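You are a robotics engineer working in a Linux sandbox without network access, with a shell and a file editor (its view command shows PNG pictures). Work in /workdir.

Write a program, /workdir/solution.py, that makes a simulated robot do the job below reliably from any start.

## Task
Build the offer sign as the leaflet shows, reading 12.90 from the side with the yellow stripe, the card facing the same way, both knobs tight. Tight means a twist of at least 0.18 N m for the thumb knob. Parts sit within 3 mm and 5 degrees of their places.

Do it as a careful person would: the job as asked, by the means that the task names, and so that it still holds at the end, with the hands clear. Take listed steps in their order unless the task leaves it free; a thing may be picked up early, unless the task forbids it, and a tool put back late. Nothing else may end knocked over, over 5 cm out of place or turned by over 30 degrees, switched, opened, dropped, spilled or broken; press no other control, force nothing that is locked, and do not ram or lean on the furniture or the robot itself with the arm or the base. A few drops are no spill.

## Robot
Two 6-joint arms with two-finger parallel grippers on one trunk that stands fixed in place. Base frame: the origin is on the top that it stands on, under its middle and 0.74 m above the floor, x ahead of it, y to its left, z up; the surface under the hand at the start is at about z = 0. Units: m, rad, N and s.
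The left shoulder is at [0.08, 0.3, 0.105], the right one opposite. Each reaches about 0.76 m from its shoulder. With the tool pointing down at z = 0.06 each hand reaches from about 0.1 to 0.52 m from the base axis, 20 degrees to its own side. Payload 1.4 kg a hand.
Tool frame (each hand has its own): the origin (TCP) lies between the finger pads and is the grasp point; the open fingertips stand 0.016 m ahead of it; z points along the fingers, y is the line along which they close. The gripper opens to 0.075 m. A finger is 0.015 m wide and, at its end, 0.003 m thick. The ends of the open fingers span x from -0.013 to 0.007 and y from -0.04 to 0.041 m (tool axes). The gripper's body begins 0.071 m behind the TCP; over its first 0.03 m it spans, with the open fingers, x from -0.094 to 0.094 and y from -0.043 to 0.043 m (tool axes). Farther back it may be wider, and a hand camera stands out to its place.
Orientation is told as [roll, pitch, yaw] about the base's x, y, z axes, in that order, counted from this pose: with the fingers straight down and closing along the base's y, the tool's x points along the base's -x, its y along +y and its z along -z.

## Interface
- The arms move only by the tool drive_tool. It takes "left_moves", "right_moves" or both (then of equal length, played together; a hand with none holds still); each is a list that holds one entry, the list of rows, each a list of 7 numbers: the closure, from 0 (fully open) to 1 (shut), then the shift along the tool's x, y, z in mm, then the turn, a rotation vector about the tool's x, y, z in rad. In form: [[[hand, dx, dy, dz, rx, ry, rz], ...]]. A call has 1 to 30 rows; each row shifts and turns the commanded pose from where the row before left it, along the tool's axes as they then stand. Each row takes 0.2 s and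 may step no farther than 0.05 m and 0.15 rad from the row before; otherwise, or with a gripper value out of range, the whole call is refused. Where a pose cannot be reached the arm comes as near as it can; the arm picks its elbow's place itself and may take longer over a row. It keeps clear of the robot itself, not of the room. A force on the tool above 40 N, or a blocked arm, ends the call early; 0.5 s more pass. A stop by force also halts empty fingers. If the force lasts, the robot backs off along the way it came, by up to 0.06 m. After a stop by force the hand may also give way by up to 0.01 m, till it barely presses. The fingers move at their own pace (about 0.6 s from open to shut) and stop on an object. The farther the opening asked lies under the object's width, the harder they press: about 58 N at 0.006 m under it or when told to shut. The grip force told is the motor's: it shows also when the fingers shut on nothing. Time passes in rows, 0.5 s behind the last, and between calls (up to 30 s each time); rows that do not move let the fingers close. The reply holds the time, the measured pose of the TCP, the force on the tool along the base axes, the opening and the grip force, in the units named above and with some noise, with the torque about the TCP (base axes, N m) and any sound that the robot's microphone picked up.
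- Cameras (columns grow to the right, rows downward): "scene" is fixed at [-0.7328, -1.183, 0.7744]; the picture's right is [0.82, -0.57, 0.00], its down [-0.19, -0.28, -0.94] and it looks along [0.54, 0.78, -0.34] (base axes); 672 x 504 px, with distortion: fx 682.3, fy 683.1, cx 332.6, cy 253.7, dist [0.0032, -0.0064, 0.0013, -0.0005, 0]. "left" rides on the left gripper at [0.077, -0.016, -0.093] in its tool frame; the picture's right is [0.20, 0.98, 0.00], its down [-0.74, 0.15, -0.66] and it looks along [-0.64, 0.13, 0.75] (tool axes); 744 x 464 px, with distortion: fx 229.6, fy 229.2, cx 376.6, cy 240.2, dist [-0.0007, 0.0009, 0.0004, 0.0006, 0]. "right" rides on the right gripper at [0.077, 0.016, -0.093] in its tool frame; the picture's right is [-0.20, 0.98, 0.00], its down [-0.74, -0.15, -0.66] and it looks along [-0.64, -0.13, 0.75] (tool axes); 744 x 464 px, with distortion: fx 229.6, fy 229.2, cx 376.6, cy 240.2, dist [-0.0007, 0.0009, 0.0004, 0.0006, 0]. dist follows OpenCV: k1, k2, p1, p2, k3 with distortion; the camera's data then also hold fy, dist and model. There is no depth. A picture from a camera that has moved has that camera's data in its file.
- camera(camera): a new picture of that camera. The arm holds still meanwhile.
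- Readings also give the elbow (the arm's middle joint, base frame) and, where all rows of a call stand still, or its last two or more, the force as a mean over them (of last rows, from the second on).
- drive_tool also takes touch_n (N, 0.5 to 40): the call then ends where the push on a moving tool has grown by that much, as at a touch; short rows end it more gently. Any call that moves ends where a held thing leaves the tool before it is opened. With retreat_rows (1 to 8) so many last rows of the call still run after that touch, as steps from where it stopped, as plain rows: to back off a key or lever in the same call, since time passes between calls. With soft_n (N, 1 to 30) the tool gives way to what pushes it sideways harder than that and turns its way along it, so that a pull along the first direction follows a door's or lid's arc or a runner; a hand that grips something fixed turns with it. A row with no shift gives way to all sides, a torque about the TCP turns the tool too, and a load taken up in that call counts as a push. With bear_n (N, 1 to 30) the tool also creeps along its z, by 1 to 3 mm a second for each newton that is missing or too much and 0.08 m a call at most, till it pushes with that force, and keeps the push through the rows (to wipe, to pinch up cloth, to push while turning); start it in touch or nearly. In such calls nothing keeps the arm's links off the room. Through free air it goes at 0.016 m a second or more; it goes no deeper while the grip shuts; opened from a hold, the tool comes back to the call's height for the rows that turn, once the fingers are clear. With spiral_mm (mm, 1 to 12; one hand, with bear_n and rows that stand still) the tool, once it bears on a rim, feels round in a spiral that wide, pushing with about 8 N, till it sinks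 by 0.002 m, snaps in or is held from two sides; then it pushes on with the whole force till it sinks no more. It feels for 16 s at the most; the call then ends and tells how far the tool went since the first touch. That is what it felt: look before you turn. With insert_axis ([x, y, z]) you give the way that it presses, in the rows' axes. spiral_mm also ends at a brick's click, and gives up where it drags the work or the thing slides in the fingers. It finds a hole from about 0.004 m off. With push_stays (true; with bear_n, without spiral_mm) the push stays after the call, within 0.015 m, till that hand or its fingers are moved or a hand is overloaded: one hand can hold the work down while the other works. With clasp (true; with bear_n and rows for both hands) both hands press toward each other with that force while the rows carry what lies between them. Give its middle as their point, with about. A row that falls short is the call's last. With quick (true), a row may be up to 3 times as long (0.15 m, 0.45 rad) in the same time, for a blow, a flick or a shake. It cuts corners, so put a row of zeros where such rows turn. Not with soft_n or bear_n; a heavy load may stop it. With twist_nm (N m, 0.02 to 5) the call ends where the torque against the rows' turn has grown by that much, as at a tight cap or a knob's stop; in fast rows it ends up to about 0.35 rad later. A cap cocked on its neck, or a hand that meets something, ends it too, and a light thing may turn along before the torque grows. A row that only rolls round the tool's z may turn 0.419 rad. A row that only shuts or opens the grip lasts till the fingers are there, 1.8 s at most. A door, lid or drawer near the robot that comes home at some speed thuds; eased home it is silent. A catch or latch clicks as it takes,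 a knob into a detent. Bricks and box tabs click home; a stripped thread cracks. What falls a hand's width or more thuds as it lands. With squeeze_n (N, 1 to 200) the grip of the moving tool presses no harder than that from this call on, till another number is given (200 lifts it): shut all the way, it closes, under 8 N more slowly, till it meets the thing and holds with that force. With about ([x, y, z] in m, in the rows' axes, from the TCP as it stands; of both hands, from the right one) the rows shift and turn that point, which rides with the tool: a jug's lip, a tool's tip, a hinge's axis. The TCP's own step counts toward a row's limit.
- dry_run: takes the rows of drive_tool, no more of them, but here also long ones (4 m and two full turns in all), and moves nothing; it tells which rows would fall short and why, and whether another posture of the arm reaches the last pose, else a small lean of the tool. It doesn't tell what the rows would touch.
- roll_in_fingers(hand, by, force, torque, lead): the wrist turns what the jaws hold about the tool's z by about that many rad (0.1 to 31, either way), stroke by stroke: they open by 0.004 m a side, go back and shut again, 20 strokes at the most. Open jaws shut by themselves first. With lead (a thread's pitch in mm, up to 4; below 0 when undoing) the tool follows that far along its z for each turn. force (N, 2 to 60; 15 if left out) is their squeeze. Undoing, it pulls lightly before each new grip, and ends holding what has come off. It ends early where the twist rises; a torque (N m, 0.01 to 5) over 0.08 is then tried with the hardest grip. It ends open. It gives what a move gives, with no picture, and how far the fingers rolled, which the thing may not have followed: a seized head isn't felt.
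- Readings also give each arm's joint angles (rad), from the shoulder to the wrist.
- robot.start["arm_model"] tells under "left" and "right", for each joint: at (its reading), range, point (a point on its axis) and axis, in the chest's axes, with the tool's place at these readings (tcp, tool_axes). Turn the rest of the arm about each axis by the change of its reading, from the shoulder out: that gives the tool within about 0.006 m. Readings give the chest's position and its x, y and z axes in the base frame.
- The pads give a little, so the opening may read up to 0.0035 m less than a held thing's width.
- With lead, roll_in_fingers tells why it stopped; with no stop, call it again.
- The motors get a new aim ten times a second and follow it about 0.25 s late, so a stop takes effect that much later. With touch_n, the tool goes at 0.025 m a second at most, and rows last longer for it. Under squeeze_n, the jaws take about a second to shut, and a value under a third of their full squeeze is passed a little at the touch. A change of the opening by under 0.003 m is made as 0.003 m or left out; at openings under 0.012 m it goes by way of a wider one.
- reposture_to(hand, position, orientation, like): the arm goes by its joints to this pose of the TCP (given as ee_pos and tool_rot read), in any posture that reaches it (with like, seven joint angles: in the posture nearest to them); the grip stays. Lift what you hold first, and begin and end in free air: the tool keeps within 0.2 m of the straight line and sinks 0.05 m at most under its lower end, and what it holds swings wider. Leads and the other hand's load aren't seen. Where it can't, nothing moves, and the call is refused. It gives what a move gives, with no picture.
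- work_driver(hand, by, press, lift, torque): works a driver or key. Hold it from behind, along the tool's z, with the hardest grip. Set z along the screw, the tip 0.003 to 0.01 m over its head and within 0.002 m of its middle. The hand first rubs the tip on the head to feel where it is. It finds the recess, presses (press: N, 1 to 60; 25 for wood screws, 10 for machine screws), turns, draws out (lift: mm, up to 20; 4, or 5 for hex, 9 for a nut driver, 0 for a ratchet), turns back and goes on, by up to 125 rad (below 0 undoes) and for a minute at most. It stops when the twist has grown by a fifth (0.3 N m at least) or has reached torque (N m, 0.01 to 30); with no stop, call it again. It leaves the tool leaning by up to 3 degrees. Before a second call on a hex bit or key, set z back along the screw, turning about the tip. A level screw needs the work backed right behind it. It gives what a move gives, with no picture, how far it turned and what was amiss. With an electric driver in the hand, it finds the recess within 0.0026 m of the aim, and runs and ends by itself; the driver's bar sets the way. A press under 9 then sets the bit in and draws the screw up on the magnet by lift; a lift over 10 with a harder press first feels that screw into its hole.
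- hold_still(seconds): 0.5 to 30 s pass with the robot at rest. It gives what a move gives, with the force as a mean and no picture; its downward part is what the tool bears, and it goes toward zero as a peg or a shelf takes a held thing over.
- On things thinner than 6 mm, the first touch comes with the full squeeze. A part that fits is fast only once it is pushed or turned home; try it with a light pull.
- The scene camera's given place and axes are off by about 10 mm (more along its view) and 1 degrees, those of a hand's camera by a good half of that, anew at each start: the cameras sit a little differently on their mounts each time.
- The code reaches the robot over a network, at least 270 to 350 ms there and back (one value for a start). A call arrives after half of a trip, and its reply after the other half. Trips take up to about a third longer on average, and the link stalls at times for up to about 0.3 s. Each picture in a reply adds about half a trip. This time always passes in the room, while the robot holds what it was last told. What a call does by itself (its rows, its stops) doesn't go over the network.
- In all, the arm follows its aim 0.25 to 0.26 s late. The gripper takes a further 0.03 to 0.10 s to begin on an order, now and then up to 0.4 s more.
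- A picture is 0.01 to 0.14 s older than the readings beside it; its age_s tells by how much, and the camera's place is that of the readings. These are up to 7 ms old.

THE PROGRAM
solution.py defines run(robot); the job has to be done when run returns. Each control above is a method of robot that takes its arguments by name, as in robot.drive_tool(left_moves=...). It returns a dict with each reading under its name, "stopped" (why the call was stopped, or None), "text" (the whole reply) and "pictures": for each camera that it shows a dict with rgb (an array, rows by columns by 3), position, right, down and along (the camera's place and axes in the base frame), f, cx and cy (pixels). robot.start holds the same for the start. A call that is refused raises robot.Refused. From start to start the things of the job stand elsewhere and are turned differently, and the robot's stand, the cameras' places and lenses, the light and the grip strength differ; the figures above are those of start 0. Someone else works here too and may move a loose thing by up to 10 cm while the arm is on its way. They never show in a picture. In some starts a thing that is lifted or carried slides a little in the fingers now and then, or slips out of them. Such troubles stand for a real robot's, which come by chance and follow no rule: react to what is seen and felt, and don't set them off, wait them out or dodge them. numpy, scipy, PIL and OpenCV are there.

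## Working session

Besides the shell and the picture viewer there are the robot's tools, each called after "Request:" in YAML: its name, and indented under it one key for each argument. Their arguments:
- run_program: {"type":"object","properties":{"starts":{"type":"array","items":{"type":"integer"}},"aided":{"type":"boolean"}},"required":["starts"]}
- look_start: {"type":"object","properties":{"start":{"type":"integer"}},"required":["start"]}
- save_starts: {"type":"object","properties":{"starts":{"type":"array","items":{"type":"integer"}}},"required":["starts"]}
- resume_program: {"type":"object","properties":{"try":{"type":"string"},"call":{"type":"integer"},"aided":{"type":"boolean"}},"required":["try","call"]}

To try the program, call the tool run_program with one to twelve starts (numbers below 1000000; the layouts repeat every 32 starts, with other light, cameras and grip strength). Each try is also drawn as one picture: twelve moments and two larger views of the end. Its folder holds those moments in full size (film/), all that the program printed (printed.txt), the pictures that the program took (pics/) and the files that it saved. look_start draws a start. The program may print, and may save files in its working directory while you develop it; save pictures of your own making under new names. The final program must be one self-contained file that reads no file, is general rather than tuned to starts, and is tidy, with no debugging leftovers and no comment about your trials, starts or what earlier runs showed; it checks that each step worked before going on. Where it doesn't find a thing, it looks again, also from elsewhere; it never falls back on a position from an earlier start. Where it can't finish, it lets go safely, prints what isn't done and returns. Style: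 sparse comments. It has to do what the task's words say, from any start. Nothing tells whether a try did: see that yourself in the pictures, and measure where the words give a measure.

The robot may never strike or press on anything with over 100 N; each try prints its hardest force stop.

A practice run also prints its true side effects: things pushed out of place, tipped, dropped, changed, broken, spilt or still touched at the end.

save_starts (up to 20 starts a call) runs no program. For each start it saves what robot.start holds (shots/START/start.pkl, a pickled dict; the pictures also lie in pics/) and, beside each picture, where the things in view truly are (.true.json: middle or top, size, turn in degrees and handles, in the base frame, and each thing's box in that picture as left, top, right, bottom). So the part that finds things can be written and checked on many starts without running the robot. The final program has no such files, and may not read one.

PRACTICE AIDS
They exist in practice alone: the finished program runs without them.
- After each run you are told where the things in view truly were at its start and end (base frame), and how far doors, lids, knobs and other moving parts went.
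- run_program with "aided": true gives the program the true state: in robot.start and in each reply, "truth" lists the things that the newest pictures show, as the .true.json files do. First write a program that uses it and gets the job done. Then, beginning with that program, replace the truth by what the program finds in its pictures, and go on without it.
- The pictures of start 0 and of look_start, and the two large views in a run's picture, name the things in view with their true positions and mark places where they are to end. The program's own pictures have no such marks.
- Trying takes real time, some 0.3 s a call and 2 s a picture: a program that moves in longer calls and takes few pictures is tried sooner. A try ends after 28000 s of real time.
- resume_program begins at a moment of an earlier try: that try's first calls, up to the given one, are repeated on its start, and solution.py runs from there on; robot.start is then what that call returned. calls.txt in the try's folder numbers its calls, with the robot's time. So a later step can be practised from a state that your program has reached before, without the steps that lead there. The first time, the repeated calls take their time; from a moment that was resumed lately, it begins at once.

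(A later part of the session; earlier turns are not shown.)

```bash
cd /workdir/dev && export OMP_NUM_THREADS=1 && cat >> rel.py <<'E'
def target(j):
    """newest truth of the focused thing, in the belief's frame"""
    t=j.focus;G=j.base.T@inv(tpose([b for b in j.truth if b['name']=='sign base'][0]))
    c=[x for x in j.truth if same(t,x)]
    if t in j.tiles: c=[x for x in c if MARK[x['name'].split()[1]]==t.name[-1]]
    twins=[x for x in j.known() if x is not t and x.name==t.name]
    c=[x for x in c if all(norm(apply(G,x['centre'])-pos(w.T))>.01 for w in twins)]
    return G@tpose(c[-1]),c[-1]
FALLEN='1/175 1/486 2/193 2/248 3/171 5/149 5/170 5/351 5/384 5/527 8/189 10/227 10/319 10/344 12/246 12/350 12/416 13/234 13/254 13/359 13/407 14/161 14/289 14/438 14/476 15/246 15/283 15/431 15/475 16/233 16/268 16/375 16/500 17/165 17/299 17/407 17/444'.split()
E
cat > y2.py <<'E'
from rel import *
ims=[]
for n in '5/351 10/227 12/246 13/359 14/438 15/246 16/233 17/299 2/193 5/527 10/319 12/350 16/500 13/234 15/431 17/407'.split():
    j=case(n);T,x=target(j);ps=j.nearest_views(T,j.pictures,3)
    print(n,x['name'],x['centre'],x['tilt'],x['foot_top_z'],[(j.pictures.index(p),round(norm(pos(p.pose())-pos(T)),2)) for p in ps])
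    for p in ps[:2]:
        d=norm(pos(p.pose())-pos(T));size=int(min(230,(j.focus.shape.size.max()+.05)*230/d));im=crop(p,pos(T),size,3);im=cv2.resize(im,(240,240),interpolation=cv2.INTER_AREA);cv2.putText(im,n,(2,14),0,.5,(0,255,0),1);ims.append(im)
sheet(ims,8)
E
python y2.py
```

```text
5/351 sign post [0.426, 0.084, 0.03] 90 [0.02, 0.04] [(1, np.float64(0.34)), (0, np.float64(0.37)), (9, np.float64(0.37))]
10/227 sign post [0.338, -0.202, 0.015] 97 [-0.008, 0.037] [(9, np.float64(0.34)), (6, np.float64(0.37)), (3, np.float64(0.38))]
12/246 sign post [0.361, -0.036, 0.03] 90 [0.02, 0.04] [(3, np.float64(0.32)), (4, np.float64(0.32)), (1, np.float64(0.34))]
13/359 sign post [0.295, -0.186, 0.02] 94 [0.003, 0.036] [(5, np.float64(0.3)), (6, np.float64(0.32)), (0, np.float64(0.37))]
14/438 sign post [0.31, -0.039, 0.029] 86 [0.013, 0.046] [(4, np.float64(0.35)), (1, np.float64(0.36)), (0, np.float64(0.36))]
15/246 sign post [0.349, 0.024, 0.008] 92 [-0.005, 0.021] [(7, np.float64(0.37)), (12, np.float64(0.38)), (5, np.float64(0.38))]
16/233 sign post [0.203, -0.051, 0.031] 109 [-0.007, 0.068] [(5, np.float64(0.32)), (12, np.float64(0.34)), (17, np.float64(0.35))]
17/299 sign post [0.327, -0.265, 0.008] 92 [-0.005, 0.021] [(3, np.float64(0.33)), (9, np.float64(0.33)), (4, np.float64(0.34))]
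2/193 card rail [0.32, 0.104, 0.012] 90 [0.0, 0.024] [(4, np.float64(0.29)), (1, np.float64(0.3)), (0, np.float64(0.3))]
5/527 tile rail [0.449, 0.326, 0.024] 90 [0.0, 0.048] [(1, np.float64(0.27)), (3, np.float64(0.29)), (6, np.float64(0.29))]
10/319 card rail [0.07, -0.109, 0.012] 90 [0.0, 0.024] [(6, np.float64(0.24)), (1, np.float64(0.26)), (4, np.float64(0.27))]
12/350 card rail [0.246, 0.116, 0.022] 85 [0.0, 0.044] [(7, np.float64(0.24)), (6, np.float64(0.25)), (3, np.float64(0.26))]
16/500 top rail [0.421, 0.055, 0.025] 29 [0.014, 0.037] [(5, np.float64(0.23)), (0, np.float64(0.28)), (1, np.float64(0.28))]
13/234 figure zero tile [0.33, -0.034, 0.007] 90 [0.0, 0.014] [(5, np.float64(0.28)), (6, np.float64(0.32)), (11, np.float64(0.33))]
15/431 figure two tile [0.475, 0.022, 0.025] 30 [0.0, 0.05] [(2, np.float64(0.34)), (5, np.float64(0.34)), (4, np.float64(0.34))]
17/407 thumb knob [0.249, 0.028, 0.024] 72 [0.003, 0.045] [(6, np.float64(0.22)), (5, np.float64(0.23)), (9, np.float64(0.24))]
```

View /workdir/view/a.png

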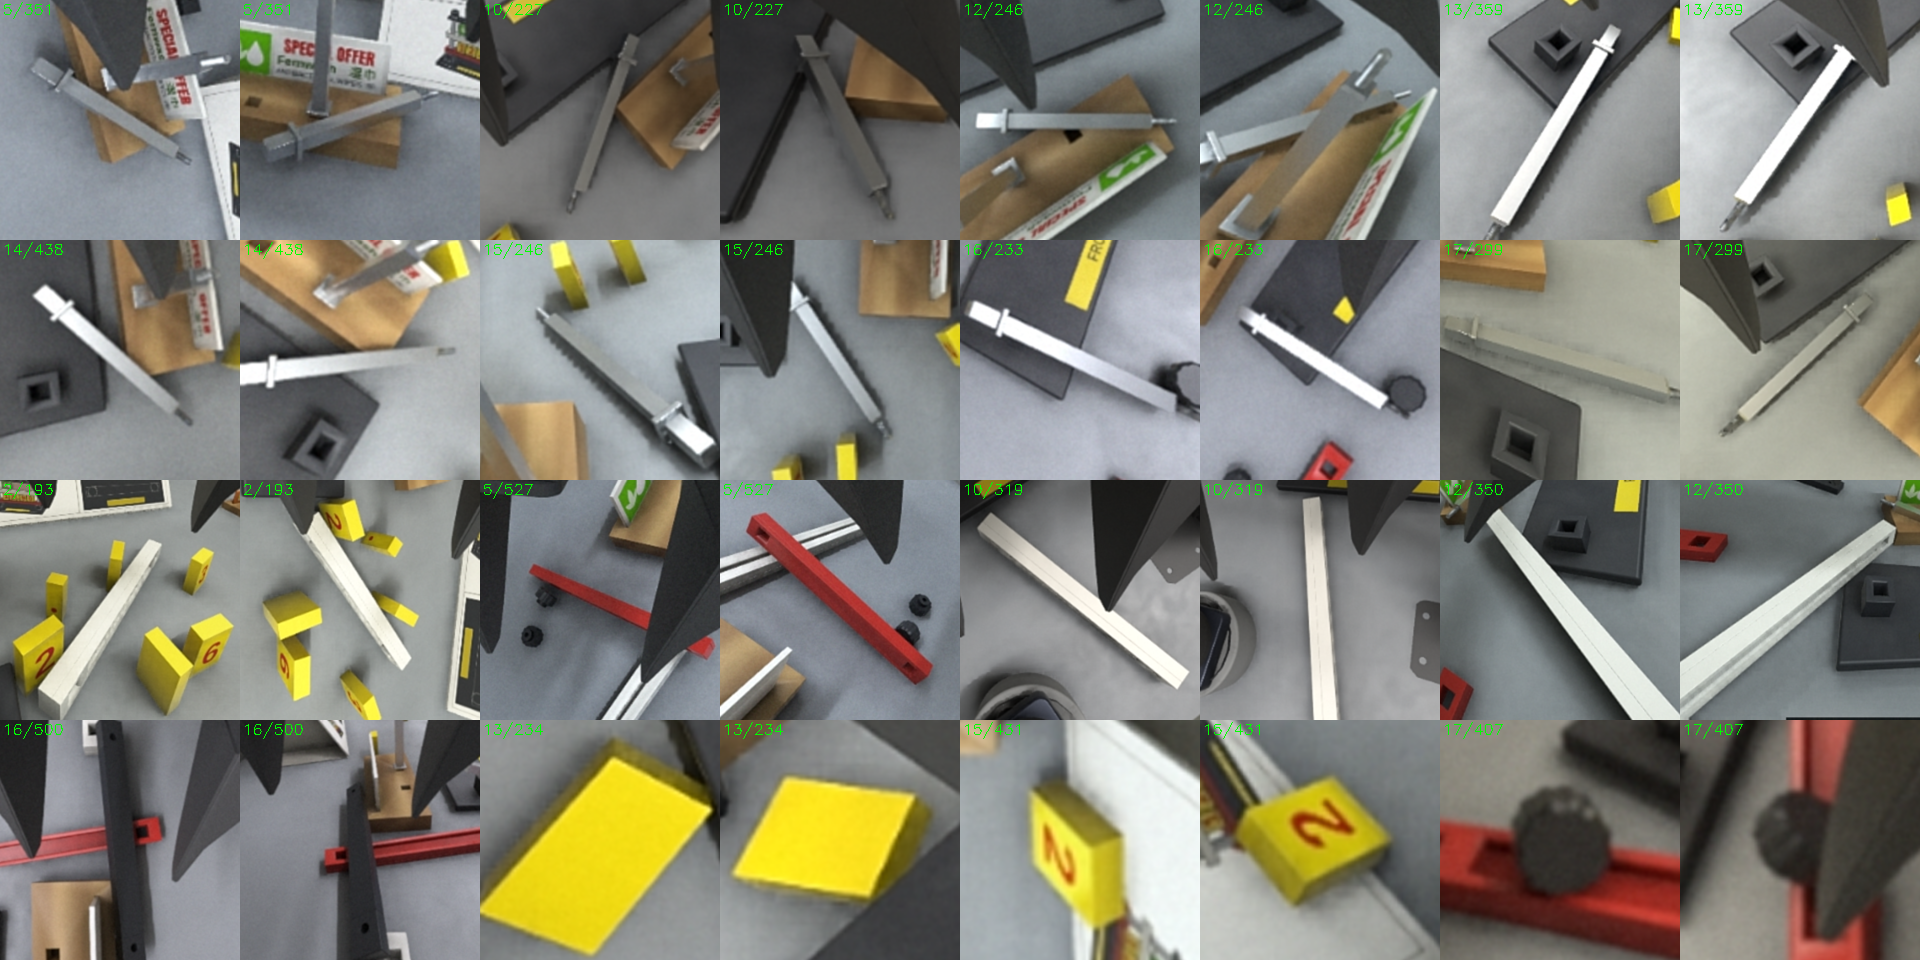

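```bash
cd /workdir/dev && export OMP_NUM_THREADS=1 && cat > fall.py <<'E'
from rel import *
class Traces:
    """How far each pixel of a picture is from an edge that no known thing explains, for each of eight slants."""

    def __init__(self, picture, view, known):
        self.picture, self.view = picture, view
        image = cv2.GaussianBlur(np.sqrt(picture.rgb.astype(np.float32) + 15), (0, 0), 0.8)
        dx, dy = (np.int16(20 * cv2.Sobel(image, -1, *order)) for order in ((1, 0), (0, 1)))
        edges = cv2.Canny(dx, dy, CANNY[0], CANNY[1], L2gradient=True) * view
        for thing in known:
            ends = picture.pixels(apply(inv(picture.pose()) @ thing.pose(), thing.shape.edges[:, :6].reshape(-1, 2, 3)))
            cv2.polylines(edges, ends.round().astype(np.int32), False, 0, 3)
        slant = np.angle(((dx + 1j * dy) ** 2).sum(-1)) / 2
        self.edges=edges
        self.apart = np.array([cv2.distanceTransform(np.uint8((edges == 0) | (abs(wrap(slant - k * np.pi / 8, np.pi)) > 0.33)), cv2.DIST_L2, 3)
                               for k in range(8)], np.float16)

    def match(self, shape, poses, slack):
        M = (inv(self.picture.pose()) @ poses).astype(np.float32)
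        marks, eye = marks_of(shape), pos(inv(M))
        first, second = (eye @ marks[:, k:k + 3].T - (marks[:, :3] * marks[:, k:k + 3]).sum(1) for k in (6, 9))
        seen, along = apply(M, marks[:, :3]), marks[:, 3:6] @ axes(M).swapaxes(-1, -2)
        run = along[..., :2] - seen[..., :2] * along[..., 2:] / seen[..., 2:]
        weights = norm(run) * np.where(first * second < 0, 1, INNER * (first > 0) * (marks[:, 12] == 0))
        u, k = self.picture.pixels(seen), np.round(np.arctan2(run[..., 1], run[..., 0]) * 8 / np.pi).astype(int)
        x, y = np.moveaxis(np.clip(u + 0.5, 0, self.picture.last).astype(int), -1, 0)
        width = 1 + slack * self.picture.focal[0] / np.maximum(seen[..., 2], 0.05)
        near, across = (1 / (1 + (self.apart[(k + turn) % 8, y, x] / width) ** 2) for turn in (4, 0))
        shown = weights * self.view[y, x]
        return ((near - 0.5 * across) * shown).sum(1) / (shown.sum(1) + 1e-9), shown.sum(1) / weights.sum(1)
CANNY=[25,45];INNER=.4
@cache
def marks_of(shape):
    out=[]
    for e in shape.edges:
        a,b=e[:3],e[3:6];n=max(round(norm(b-a)/max(shape.size.max()/8,.015)),1)
        out+=[np.r_[a+(b-a)*(k+.5)/n,(b-a)/n,e[6:]] for k in range(n)]
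    return np.array(out,np.float32)
def rummage(self, thing, pictures, centre, radius, truth=None):
    shape=thing.shape
    low=[each for each in self.known() if each.pose()[2,3]<0.02]
    traces=[Traces(p,self.open_view(p,low),low) for p in pictures]
    def score(poses,slack,traces):
        fits,shown=np.moveaxis([t.match(shape,poses,slack) for t in traces],1,0)
        if shape.colour!=METAL:
            c,s=np.moveaxis([colour_match(t.picture,shape,poses,t.view) for t in traces],1,0)
            fits=fits*(0.3+0.7*np.maximum(c,0))
        return (fits*shown).sum(0)/(shown.sum(0)+1)
    N=30000
    spots=centre*[1,1,0]+RNG.uniform(-radius,radius,(N,3))*[1,1,0]+RNG.choice([0,0,.012,.024],(N,1))*EZ
    turns=exp_rot(RNG.normal(size=(N,3))*RNG.uniform(0,.3,(N,1)))@rot(2,RNG.uniform(0,2*np.pi,N))@RNG.choice(rests_of(shape),N)
    poses=shifted(shape.resting(turns),spots)
    t0=time.time();scores=np.concatenate([score(part,.006,traces) for part in np.array_split(poses,N//1000)]);t1=time.time()
    hits=[];lever=norm(np.sort(shape.size)[1:])
    spin=np.minimum(.012/np.array([norm(np.delete(shape.size,k)) for k in range(3)]),.35)
    for _ in range(8):
        T=poses[scores.argmax()]
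        close=norm(pos(poses)-pos(T))<.02+shape.size.max()/8
        seeds=poses[close][np.argsort(-scores[close])[:30]];s0=scores.max();scores[close]=-1
        ps=self.nearest_views(T,pictures,5);near=[t for t in traces if t.picture in ps]
        T,s=climb(partial(score,slack=.003,traces=near),seeds,block_diag(axes(T)*np.maximum(shape.size/12,.005),axes(T)*spin),(1.5,1,1,.6),8)
        step=block_diag(axes(T)*np.maximum(shape.size/12,.005),axes(T)*spin)
        T,s=climb(partial(score,slack=.0003,traces=near),T@frame(R=HALF_TURNS),step,(.6,.4,.25,.15,.1,.06),6)
        hits.append((s,T,s0))
    print('t',round(t1-t0),round(time.time()-t1),end=' ')
    return sorted(hits,key=lambda h:-h[0])
if __name__=='__main__':
  for n in sys.argv[1:] or FALLEN:
    j=case(n);T,x=target(j);t=j.focus;t.T=None
    c=pos(T)+RNG.uniform(-.07,.07,3)
    print(n,t.name,end=' ');hits=rummage(j,t,j.pictures[:6],c,.17)
    print('true t%d'%x['tilt'],' | '.join('%.2f(%.2f) e%.0f t%.0f'%(s,s0,norm(pos(H)-pos(T))*1000,np.degrees(np.arccos(H[2,2]))) for s,H,s0 in hits[:3]),'sup %.2f'%j.support(t,hits[0][1],j.pictures,STANDING*[1,1,5,3,3,1]),flush=True)
E
python fall.py 5/351 10/227 12/246 13/359 14/438 15/246 16/233 17/299 > /tmp/a.txt & python fall.py 2/193 5/527 10/319 12/350 16/500 13/234 15/431 17/407 > /tmp/b.txt; wait; cat /tmp/a.txt /tmp/b.txt
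```

```text
5/351 post t 5 2 true t90 0.44(0.39) e3 t92 | 0.42(0.43) e3 t88 | 0.34(0.31) e7 t97 sup 0.79
10/227 post t 4 2 true t97 0.35(0.28) e5 t101 | 0.35(0.23) e6 t97 | 0.33(0.38) e10 t105 sup 0.56
12/246 post t 5 2 true t90 0.51(0.46) e73 t103 | 0.49(0.38) e73 t96 | 0.49(0.36) e1 t90 sup 0.61
13/359 post t 4 1 true t94 0.55(0.32) e2 t93 | 0.53(0.43) e2 t93 | 0.48(0.38) e1 t106 sup 0.77
14/438 post t 4 2 true t86 0.45(0.34) e2 t87 | 0.45(0.43) e3 t83 | 0.37(0.38) e126 t88 sup 0.70
15/246 post t 4 2 true t92 0.39(0.34) e16 t88 | 0.38(0.45) e10 t98 | 0.34(0.33) e4 t91 sup 0.54
16/233 post t 4 2 true t109 0.30(0.30) e128 t100 | 0.30(0.26) e9 t108 | 0.30(0.33) e3 t64 sup 0.32
17/299 post t 4 2 true t92 0.48(0.50) e5 t91 | 0.48(0.34) e4 t93 | 0.47(0.38) e4 t92 sup 0.55
2/193 card rail t 8 4 true t90 0.58(0.55) e2 t92 | 0.58(0.19) e1 t91 | 0.58(0.13) e2 t90 sup 0.84
5/527 tile rail t 8 4 true t90 0.60(0.24) e2 t91 | 0.57(0.15) e1 t88 | 0.56(0.42) e3 t90 sup 0.85
10/319 card rail t 8 4 true t90 0.54(0.30) e2 t85 | 0.51(0.49) e5 t81 | 0.49(0.29) e6 t99 sup 0.64
12/350 card rail t 8 3 true t85 0.45(0.22) e2 t95 | 0.45(0.33) e2 t88 | 0.45(0.22) e1 t87 sup 0.79
16/500 top rail t 8 4 true t29 0.27(0.23) e8 t26 | 0.26(0.26) e26 t23 | 0.23(0.18) e20 t34 sup 0.72
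13/234 tile 0 t 3 2 true t90 0.41(0.28) e1 t92 | 0.40(0.19) e2 t88 | 0.39(0.08) e2 t94 sup 0.95
15/431 tile 2 t 4 2 true t30 0.44(0.13) e4 t152 | 0.42(0.24) e18 t64 | 0.41(0.24) e10 t92 sup 0.42
17/407 knob t 7 2 true t72 0.27(0.26) e3 t85 | 0.20(0.23) e205 t31 | 0.19(0.29) e195 t8 sup 0.59/workdir/dev/fall.py:15: RuntimeWarning: overflow encountered in cast
  self.apart = np.array([cv2.distanceTransform(np.uint8((edges == 0) | (abs(wrap(slant - k * np.pi / 8, np.pi)) > 0.33)), cv2.DIST_L2, 3)
/workdir/dev/fall.py:15: RuntimeWarning: overflow encountered in cast
  self.apart = np.array([cv2.distanceTransform(np.uint8((edges == 0) | (abs(wrap(slant - k * np.pi / 8, np.pi)) > 0.33)), cv2.DIST_L2, 3)
```

```bash
cd /workdir/dev && export OMP_NUM_THREADS=1 && cat > y3.py <<'E'
from fall import *
ims=[]
for n in '1/486 2/248 3/171 8/189 13/407 14/476 10/344 12/483 13/254 16/268 15/283 1/175 5/384 16/500 14/289 15/246'.split():
    j=case(n);T,x=target(j);t=j.focus;t.T=None;ps=j.nearest_views(T,j.pictures,3)
    print(n,x['name'],x['tilt'],[round(float(norm(pos(p.pose())-pos(T))),2) for p in ps])
    low=[each for each in j.known() if each.pose()[2,3]<0.02]
    for p in ps[:2]:
        d=norm(pos(p.pose())-pos(T));size=int(min(230,(t.shape.size.max()+.025)*230/d));im=crop(p,pos(T),size,3,gamma=.6);im=cv2.resize(im,(240,240),interpolation=cv2.INTER_AREA);cv2.putText(im,n+' t%d'%x['tilt'],(2,14),0,.5,(0,255,0),1);ims.append(im)
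        tr=Traces(p,j.open_view(p,low),low);q=copy.copy(p);q.rgb=np.dstack([tr.edges]*3);ims.append(cv2.resize(crop(q,pos(T),size,3),(240,240),interpolation=cv2.INTER_AREA))
sheet(ims,8)
E
python y3.py 2>&1 | grep -v Warn
```

```text
  self.apart = np.array([cv2.distanceTransform(np.uint8((edges == 0) | (abs(wrap(slant - k * np.pi / 8, np.pi)) > 0.33)), cv2.DIST_L2, 3)
1/486 thumb knob 180 [0.26, 0.3, 0.3]
2/248 thumb knob 180 [0.28, 0.29, 0.31]
3/171 thumb knob 4 [0.21, 0.26, 0.29]
8/189 thumb knob 180 [0.27, 0.29, 0.31]
13/407 thumb knob 22 [0.06, 0.18, 0.2]
14/476 thumb knob 180 [0.28, 0.29, 0.33]
10/344 thumb knob 0 [0.26, 0.29, 0.31]
12/483 thumb knob 0 [0.27, 0.28, 0.31]
13/254 thumb knob 90 [0.3, 0.31, 0.37]
16/268 thumb knob 90 [0.22, 0.39, 0.26]
15/283 tile rail 90 [0.31, 0.31, 0.36]
1/175 tile rail 180 [0.33, 0.35, 0.37]
5/384 top rail 90 [0.34, 0.35, 0.36]
16/500 top rail 29 [0.23, 0.28, 0.28]
14/289 card rail 90 [0.28, 0.32, 0.32]
15/246 sign post 92 [0.37, 0.38, 0.38]
```

View /workdir/view/a.png

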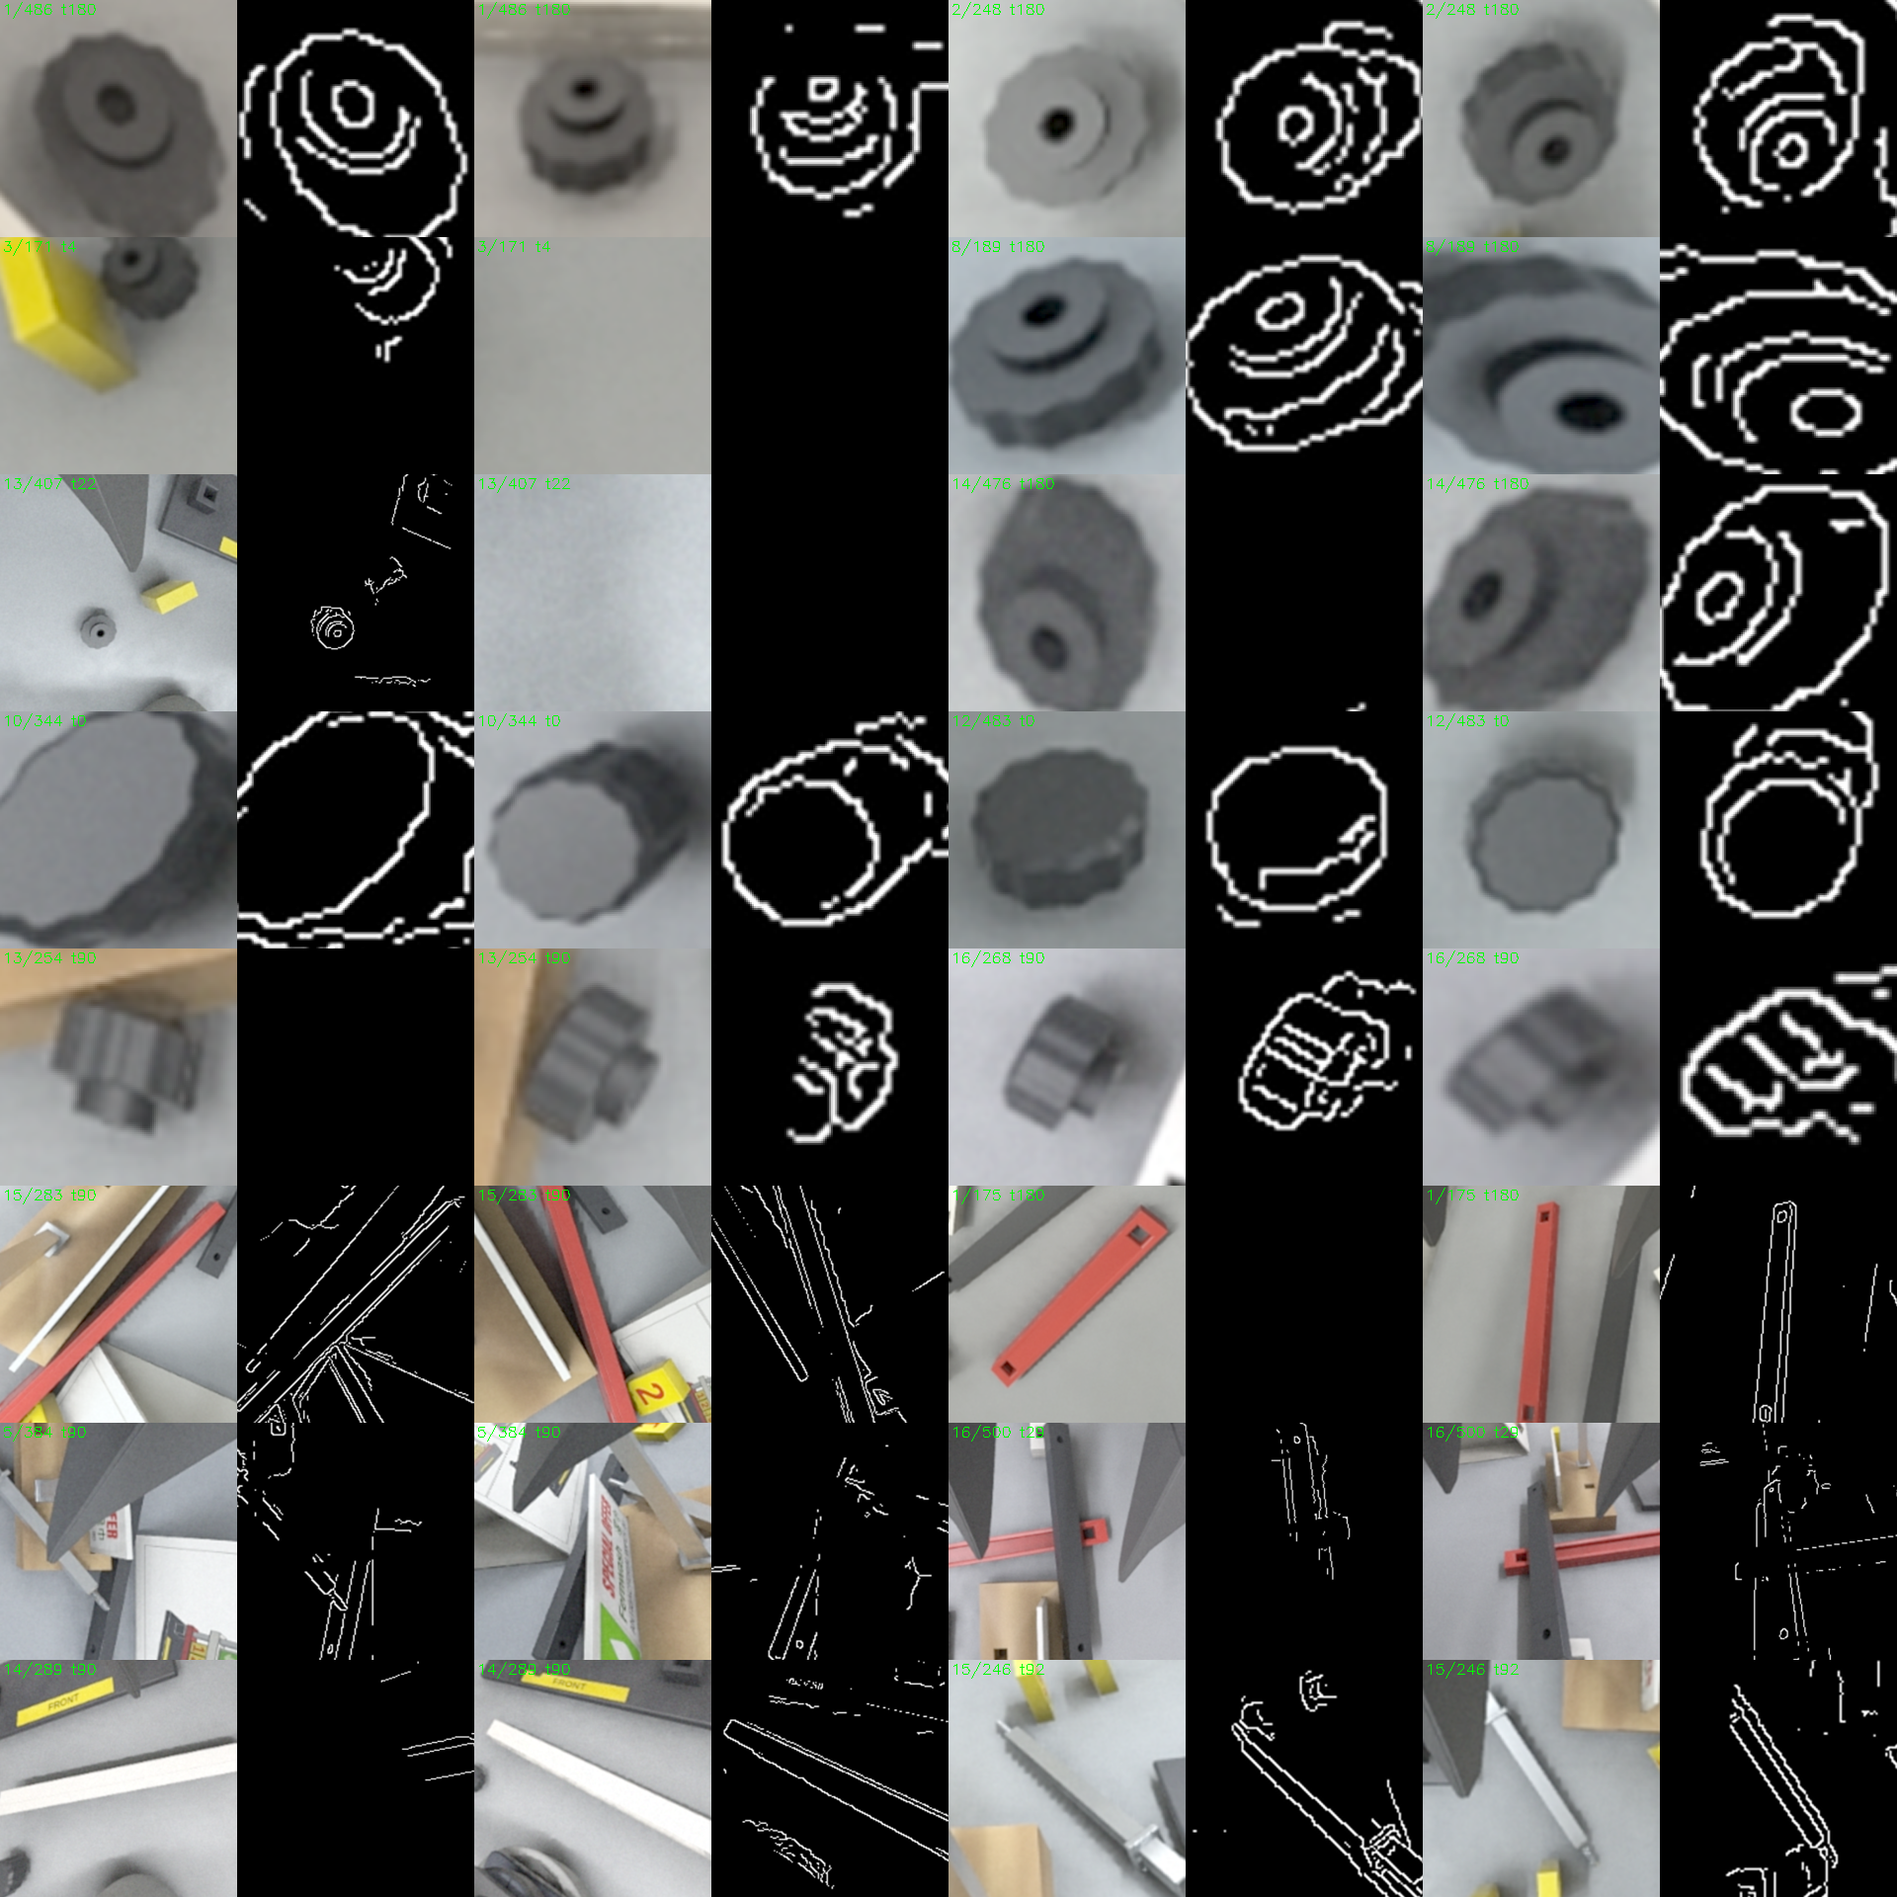

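```bash
cd /workdir/dev && export OMP_NUM_THREADS=1 && cat > y4.py <<'E'
from fall import *
for n in '14/476 1/175 14/289 13/254'.split():
    j=case(n);print(n,[(round(float(j.open_view(p).mean()),2),round(float(p.free.mean()),2)) for p in j.pictures])
j=Upk(open(latest(1,'s0.pkl'),'rb')).load();print([round(float(j.open_view(p).mean()),2) for p in j.pictures])
E
python y4.py; cp -r ../src ../bak/src_032; cd ..; python - <<'E'
import sys;sys.path.insert(0,'tools')
from ed import *
sub('g_','        view, back = picture.free.copy(), inv(picture.pose())','        return view\n','''        view, cube = picture.free.copy(), grid([-1, 1], [-1, 1], [-1, 1])
        bodies = [apply(T, cube * (half + 0.001)) for T, half in self.boxes(skip)]
        bodies += [ball[:3] + 1.1 * ball[3] * unit(grid([-1, 0, 1], [-1, 0, 1], [-1, 0, 1])) for ball in picture.balls]
        for corners in map(partial(apply, inv(picture.pose())), bodies):
            if corners[:, 2].min() > 0.02:
                cv2.fillConvexPoly(view, cv2.convexHull(picture.pixels(corners).round().astype(np.int32)), 0)
''')
E
cd dev; python y4.py
```

```text
14/476 [(0.57, 0.78), (0.11, 0.78), (0.66, 0.78), (0.46, 0.78)]
1/175 [(0.07, 0.77), (0.63, 0.77), (0.72, 0.77), (0.52, 0.77)]
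14/289 [(0.33, 0.75), (0.43, 0.75), (0.62, 0.75)]
13/254 [(0.38, 0.73), (0.2, 0.73), (0.49, 0.73)]
[0.42, 0.63, 0.51, 0.49, 0.6, 0.56, 0.31, 0.62, 0.62, 0.54, 0.15, 0.6, 0.58, 0.61, 0.45, 0.0, 0.04, 0.77, 0.77, 0.53, 0.44, 0.57, 0.0, 0.48]
14/476 [(0.58, 0.78), (0.52, 0.78), (0.66, 0.78), (0.5, 0.78)]
1/175 [(0.62, 0.77), (0.63, 0.77), (0.72, 0.77), (0.52, 0.77)]
14/289 [(0.54, 0.75), (0.47, 0.75), (0.62, 0.75)]
13/254 [(0.38, 0.73), (0.53, 0.73), (0.49, 0.73)]
[0.48, 0.63, 0.51, 0.57, 0.6, 0.58, 0.56, 0.62, 0.69, 0.54, 0.46, 0.61, 0.6, 0.61, 0.45, 0.61, 0.68, 0.77, 0.77, 0.56, 0.44, 0.57, 0.62, 0.48]
```

```bash
cd /workdir && export OMP_NUM_THREADS=1 && python - <<'E'
import sys;sys.path.insert(0,'tools')
from ed import *
rep('c_','''    @cached_property
    def weight(self):''','''    @cached_property
    def dashes(self):
        """The edges cut into short pieces, each given by its middle and its run in place of its ends."""
        pieces = []
        for a, b, rest in zip(*np.split(self.edges, [3, 6], 1)):
            steps = spaced(1, max(self.size.max() / 8, 0.015) / norm(b - a), 1)
            pieces += [np.r_[a + (t + 0.5) * (b - a), (b - a) / len(steps), rest] for t in steps]
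        return np.array(pieces, np.float32)

    @cached_property
    def weight(self):''')
rep('c_','''.rod(7.5, 0, 6).ring(7.2, 0, -EZ))''','''.rod(7.5, 0, 6).ring(7.2, 0, -EZ).loop(3 * SPOKES[::3], -EZ))''')
rep('c_','''TOP_RAIL.loop(3.75 * rot(2, np.arange(8) * np.pi / 4)[..., 0] + (end, 0, 12), EZ)''','''TOP_RAIL.loop(3.75 * SPOKES[::3] + (end, 0, 12), EZ).loop(3.75 * SPOKES[::3] + (end, 0, 0), -EZ)''')
rep('c_','rot(1, np.array([QUARTER]))','rot(1, np.array([QUARTER + 0.03]))')
E
cat > dev/fall.py <<'E'
from rel import *
CUBE_TURNS = Rotation.create_group("O").as_matrix()
CUBE_TURNS = CUBE_TURNS[np.argsort(CUBE_TURNS[:, :, 2] @ [1, 2, 3])].reshape(6, 4, 3, 3)
P=dict(inner=.6,across=.5,base=.25,lo=25,hi=45);P.update(eval(os.environ.get('P','{}')))
class Traces:
    """How far each pixel of a picture is from an edge that no known thing explains, for each of eight slants."""

    def __init__(self, picture, view, known):
        self.picture, self.view = picture, view
        image = cv2.GaussianBlur(np.sqrt(picture.rgb.astype(np.float32) + 15), (0, 0), 0.8)
        dx, dy = (np.int16(20 * cv2.Sobel(image, -1, *order)) for order in ((1, 0), (0, 1)))
        edges = cv2.Canny(dx, dy, P['lo'], P['hi'], L2gradient=True) * view
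        for thing in known:
            ends = picture.pixels(apply(inv(picture.pose()) @ thing.pose(), thing.shape.edges[:, :6].reshape(-1, 2, 3)))
            cv2.polylines(edges, ends.round().astype(np.int32), False, 0, 3)
        slant = np.angle(((dx + 1j * dy) ** 2).sum(-1)) / 2 + QUARTER
        blanks = [(edges == 0) | (abs(wrap(slant - k * np.pi / 8, np.pi)) > 0.33) for k in range(8)]
        self.apart = np.float16([cv2.distanceTransform(np.uint8(blank), cv2.DIST_L2, 3).clip(0, 99) for blank in blanks])

    def match(self, shape, poses, slack):
        """For each pose: how much of the shape's edges lies within slack of the picture's, in lengths of its outline."""
        M = np.float32(inv(self.picture.pose()) @ poses)
        middles, runs, *faces, outline_only = np.split(shape.dashes, [3, 6, 9, 12], 1)
        first, second = (pos(inv(M)) @ face.T - (middles * face).sum(1) for face in faces)
        seen, runs = apply(M, middles), runs @ axes(M).swapaxes(-1, -2)
        runs = runs[..., :2] - seen[..., :2] * runs[..., 2:] / seen[..., 2:]
        outline = norm(runs) * (first * second < 0)
        inner = norm(runs) * ramp(np.minimum(first, second) / norm(seen), 0.05, 0.3) * (1 - outline_only.T)
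        slants = np.round(np.arctan2(runs[..., 1], runs[..., 0]) * 8 / np.pi).astype(int)
        x, y = np.moveaxis(np.clip(self.picture.pixels(seen) + 0.5, 0, self.picture.last).astype(int), -1, 0)
        width = 1 + slack * self.picture.focal[0] / np.maximum(seen[..., 2], 0.05)
        along, across = (1 / (1 + (self.apart[(slants + turn) % 8, y, x] / width) ** 2) for turn in (0, 4))
        found, shown = along - P['across'] * across, self.view[y, x]
        return ((found * outline + P['inner'] * (found - P['base']) * inner) * shown).sum(1) / ((outline * shown).sum(1) + 1e-3), (outline * shown).sum(1) / outline.sum(1)
def trace_score(shape,traces,slack,poses):
    fits,shown=np.moveaxis([t.match(shape,poses,slack) for t in traces],1,0)
    if shape.colour!=METAL:
        fits*=0.3+0.7*np.maximum([colour_match(t.picture,shape,poses,t.view)[0] for t in traces],0)
    return (fits*shown).sum(0)/(shown.sum(0)+1)*ramp(apply(poses,shape.boxes[0,:3]+shape.boxes[0,3:]*grid([-1,1],[-1,1],[-1,1]))[...,2].min(1),-.012,-.001)
def traces_of(self,pictures):
    low=[each for each in self.known() if each.pose()[2,3]<0.02]
    return {p:Traces(p,self.open_view(p,low),low) for p in pictures}
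def trace(self,shape,poses,traces):
    near=[traces[p] for p in self.nearest_views(poses[0],traces,5)]
    spin=np.minimum(.012/norm(shape.size*(1-np.eye(3))),.35);T=poses[0]
    for slack,rounds in ((.003,(1.2,1,.6)),(.0004,(.6,.4,.25,.15,.1,.06))):
        T,s=climb(partial(trace_score,shape,near,slack),poses,block_diag(axes(T)*np.maximum(shape.size/12,.005),axes(T)*spin),rounds,6);poses=T[None]
    return s,T
def rummage(self, shape, traces, centre, radius):
    N=20000
    spots=centre*[1,1,0]+RNG.uniform(-radius,radius,(N,3))*[1,1,0]+RNG.choice([0,0,.012,.024],(N,1))*EZ
    turns=exp_rot(RNG.normal(size=(N,3))*RNG.uniform(0,.3,(N,1)))@rot(2,RNG.uniform(0,2*np.pi,N))@RNG.choice(rests_of(shape),N)
    poses=shifted(shape.resting(turns),spots)
    scores=np.concatenate([trace_score(shape,traces.values(),.006,part) for part in np.array_split(poses,N//1000)])
    poses,hits=poses[np.argsort(-scores)],[]
    for _ in range(8):
        close=norm(pos(poses)-pos(poses[0]))<.02+shape.size.max()/8
        hits.append(trace(self,shape,poses[close][:30],traces));poses=poses[~close]
    return sorted(hits,key=lambda h:-h[0])
def turn(self,shape,T,traces):
    return sorted([trace(self,shape,T@frame(R=turns),traces) for turns in CUBE_TURNS],key=lambda h:-h[0])
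if __name__=='__main__':
  for n in sys.argv[1:] or FALLEN:
    j=case(n);T,x=target(j);t=j.focus;B=t.T;t.T=None
    if B is not None and norm(pos(B)-pos(T))>.01: T=B
    c=pos(T)+RNG.uniform(-.07,.07,3);t0=time.time()
    f=lambda hits:' | '.join('%.2f e%.0f t%.0f'%(s,norm(pos(H)-pos(T))*1000,np.degrees(np.arccos(H[2,2])))+('' if B is None else '%+.0f'%(H[:3,2]@B[:3,2])) for s,H in hits)
    print(n,t.name,'t%d'%x['tilt'],end=' ');hits=rummage(j,t.shape,traces_of(j,j.pictures[:6]),c,.17);false=[h for h in hits if norm(pos(h[1])-pos(T))>.05]
    h2=turn(j,t.shape,hits[0][1],traces_of(j,j.nearest_views(T,j.pictures,5)))
    print(f(hits[:1]+false[:1]),' => ',f(h2[:3]),'sup %.2f'%j.support(t,h2[0][1],j.pictures,STANDING*[1,1,5,3,3,1]),'%.0fs'%(time.time()-t0),flush=True)
E
cd dev; cat > par.sh <<'E'
# par.sh script items... : run on two cores
s=$1;shift;a=();b=();k=0;for x in "$@";do if ((k++%2));then a+=($x);else b+=($x);fi;done
export OMP_NUM_THREADS=1;python $s "${a[@]}" >/tmp/a.txt 2>&1 & python $s "${b[@]}" >/tmp/b.txt 2>&1;wait;cat /tmp/b.txt /tmp/a.txt
E
bash par.sh fall.py $(python -c "from rel import *;print(*FALLEN)") | sort -k2
```

```text
12/350 card rail t85 0.59 e2 t94 | 0.10 e213 t132  =>  0.75 e1 t94 | 0.75 e1 t86 | 0.74 e1 t95 sup 0.76 13s
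14/289 card rail t90 0.57 e7 t115-1 | 0.34 e64 t89-1  =>  0.58 e5 t114-1 | 0.56 e4 t67+1 | 0.47 e4 t161+0 sup 0.62 7s
10/319 card rail t90 0.64 e2 t90 | 0.25 e100 t82  =>  0.62 e2 t95 | 0.61 e2 t86 | 0.51 e5 t172 sup 0.64 13s
2/193 card rail t90 0.73 e2 t89 | 0.25 e226 t84  =>  0.75 e1 t92 | 0.74 e1 t88 | 0.57 e2 t169 sup 0.84 13s
10/344 knob t0 0.38 e2 t2+1 | 0.19 e197 t113-0  =>  0.38 e2 t4+1 | 0.37 e1 t0+1 | 0.37 e6 t172-1 sup 0.79 9s
1/486 knob t180 0.41 e4 t13+1 | 0.18 e127 t134-1  =>  0.44 e1 t177-1 | 0.43 e2 t179-1 | 0.42 e2 t173-1 sup 0.61 12s
2/248 knob t180 0.49 e1 t176-1 | 0.24 e78 t15+1  =>  0.50 e1 t176-1 | 0.48 e1 t177-1 | 0.47 e1 t178-1 sup 0.71 13s
8/189 knob t180 0.49 e2 t178-1 | 0.24 e198 t45+1  =>  0.50 e2 t179-1 | 0.49 e2 t179-1 | 0.47 e2 t175-1 sup 0.57 13s
14/476 knob t180 0.65 e2 t177-1 | 0.15 e213 t62+0  =>  0.66 e2 t178-1 | 0.66 e2 t179-1 | 0.59 e3 t10+1 sup 0.78 9s
13/407 knob t22 0.54 e3 t176-1 | 0.33 e65 t8+1  =>  0.56 e3 t176-1 | 0.53 e3 t172-1 | 0.49 e3 t9+1 sup 0.79 12s
3/171 knob t4 0.54 e3 t178+1 | 0.22 e146 t57-1  =>  0.55 e3 t176+1 | 0.54 e3 t176+1 | 0.46 e6 t11-1 sup 0.76 9s
17/407 knob t72 0.25 e1 t77 | 0.19 e193 t68  =>  0.28 e1 t74 | 0.26 e2 t74 | 0.23 e1 t90 sup 0.75 13s
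13/254 knob t90 0.31 e4 t98+1 | 0.16 e233 t58+1  =>  0.32 e2 t92+1 | 0.32 e1 t92+1 | 0.31 e7 t27+0 sup 0.80 7s
16/268 knob t90 0.33 e5 t57-1 | 0.13 e194 t67+0  =>  0.35 e6 t60-1 | 0.33 e9 t22+0 | 0.31 e6 t117-0 sup 0.52 9s
16/233 post t109 0.35 e3 t107 | 0.22 e124 t92  =>  0.41 e7 t110 | 0.38 e18 t78 | 0.16 e78 t88 sup 0.61 8s
14/438 post t86 0.54 e1 t87 | 0.38 e124 t87  =>  0.47 e2 t86 | 0.37 e2 t92 | 0.12 e43 t174 sup 0.67 8s
5/351 post t90 0.55 e2 t90 | 0.37 e79 t72  =>  0.54 e3 t89 | 0.43 e3 t90 | 0.19 e32 t162 sup 0.89 8s
12/246 post t90 0.55 e2 t91 | 0.48 e69 t94  =>  0.53 e2 t89 | 0.42 e3 t91 | 0.17 e63 t177 sup 0.82 8s
15/246 post t92 0.42 e5 t91 | 0.28 e265 t89  =>  0.42 e2 t91 | 0.35 e2 t88 | 0.12 e62 t162 sup 0.81 8s
17/299 post t92 0.52 e2 t90 | 0.29 e165 t92  =>  0.58 e2 t91 | 0.49 e2 t89 | -0.00 e23 t77 sup 0.81 8s
13/359 post t94 0.55 e1 t92 | 0.29 e239 t88  =>  0.58 e2 t93 | 0.49 e6 t87 | 0.19 e53 t171 sup 0.77 8s
10/227 post t97 0.41 e3 t97 | 0.16 e152 t98  =>  0.44 e2 t98 | 0.36 e5 t86 | -0.00 e13 t76 sup 0.78 8s
12/416 tile . t90 0.10 e193 t84-1 | 0.10 e193 t84-1  =>  0.06 e201 t87-1 | 0.05 e192 t87+1 | 0.05 e205 t143-0 sup 0.39 7s
13/234 tile 0 t90 0.48 e1 t90 | 0.10 e57 t126  =>  0.52 e1 t89 | 0.52 e1 t90 | 0.26 e20 t120 sup 0.95 8s
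5/149 tile 0 t90 0.68 e1 t92-1 | 0.48 e84 t90+0  =>  0.70 e1 t88+1 | 0.68 e1 t92-1 | 0.46 e11 t91-1 sup 0.84 6s
15/475 tile 1 t0 0.51 e4 t90-1 | 0.43 e235 t9+0  =>  0.52 e4 t90-1 | 0.51 e4 t90+1 | 0.44 e4 t98+1 sup 0.83 7s
5/170 tile 1 t90 0.64 e3 t91+1 | 0.15 e122 t94+1  =>  0.66 e2 t91-1 | 0.65 e3 t89+1 | 0.38 e12 t80-1 sup 0.88 6s
15/431 tile 2 t30 0.50 e7 t25 | 0.23 e53 t29  =>  0.51 e8 t25 | 0.49 e7 t155 | 0.45 e13 t98 sup 0.44 8s
14/161 tile 2 t90 0.50 e4 t82+0 | 0.18 e54 t22+0  =>  0.52 e3 t96-0 | 0.51 e3 t83+0 | 0.33 e9 t75+0 sup 0.79 4s
17/444 tile 2 t90 0.55 e1 t87+1 | 0.12 e262 t79+0  =>  0.61 e0 t91-1 | 0.59 e0 t89+1 | 0.49 e3 t82-1 sup 0.92 6s
17/165 tile rail t0 0.76 e2 t4+1 | 0.24 e73 t96-0  =>  0.79 e2 t5+1 | 0.71 e3 t0+1 | 0.64 e2 t176-1 sup 0.72 9s
16/375 tile rail t0 0.87 e2 t3+1 | 0.27 e70 t99-0  =>  0.94 e1 t1+1 | 0.79 e1 t178-1 | 0.75 e1 t180-1 sup 0.83 9s
1/175 tile rail t180 0.86 e1 t1-1 | 0.25 e59 t75-0  =>  0.88 e1 t179+1 | 0.87 e1 t0-1 | 0.84 e1 t1-1 sup 0.92 9s
15/283 tile rail t90 0.62 e2 t91+1 | 0.30 e60 t37-1  =>  0.64 e3 t90+1 | 0.61 e2 t90-1 | 0.56 e11 t88+1 sup 0.79 11s
5/527 tile rail t90 0.75 e2 t91 | 0.28 e63 t88  =>  0.74 e2 t88 | 0.74 e1 t89 | 0.70 e2 t88 sup 0.84 11s
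16/500 top rail t29 0.32 e2 t32 | 0.22 e225 t80  =>  0.39 e1 t30 | 0.33 e1 t149 | 0.28 e14 t29 sup 0.77 14s
5/384 top rail t90 0.52 e2 t88-1 | 0.24 e223 t70-1  =>  0.56 e1 t90+1 | 0.54 e1 t88-1 | 0.44 e6 t30-0 sup 0.84 10s
```

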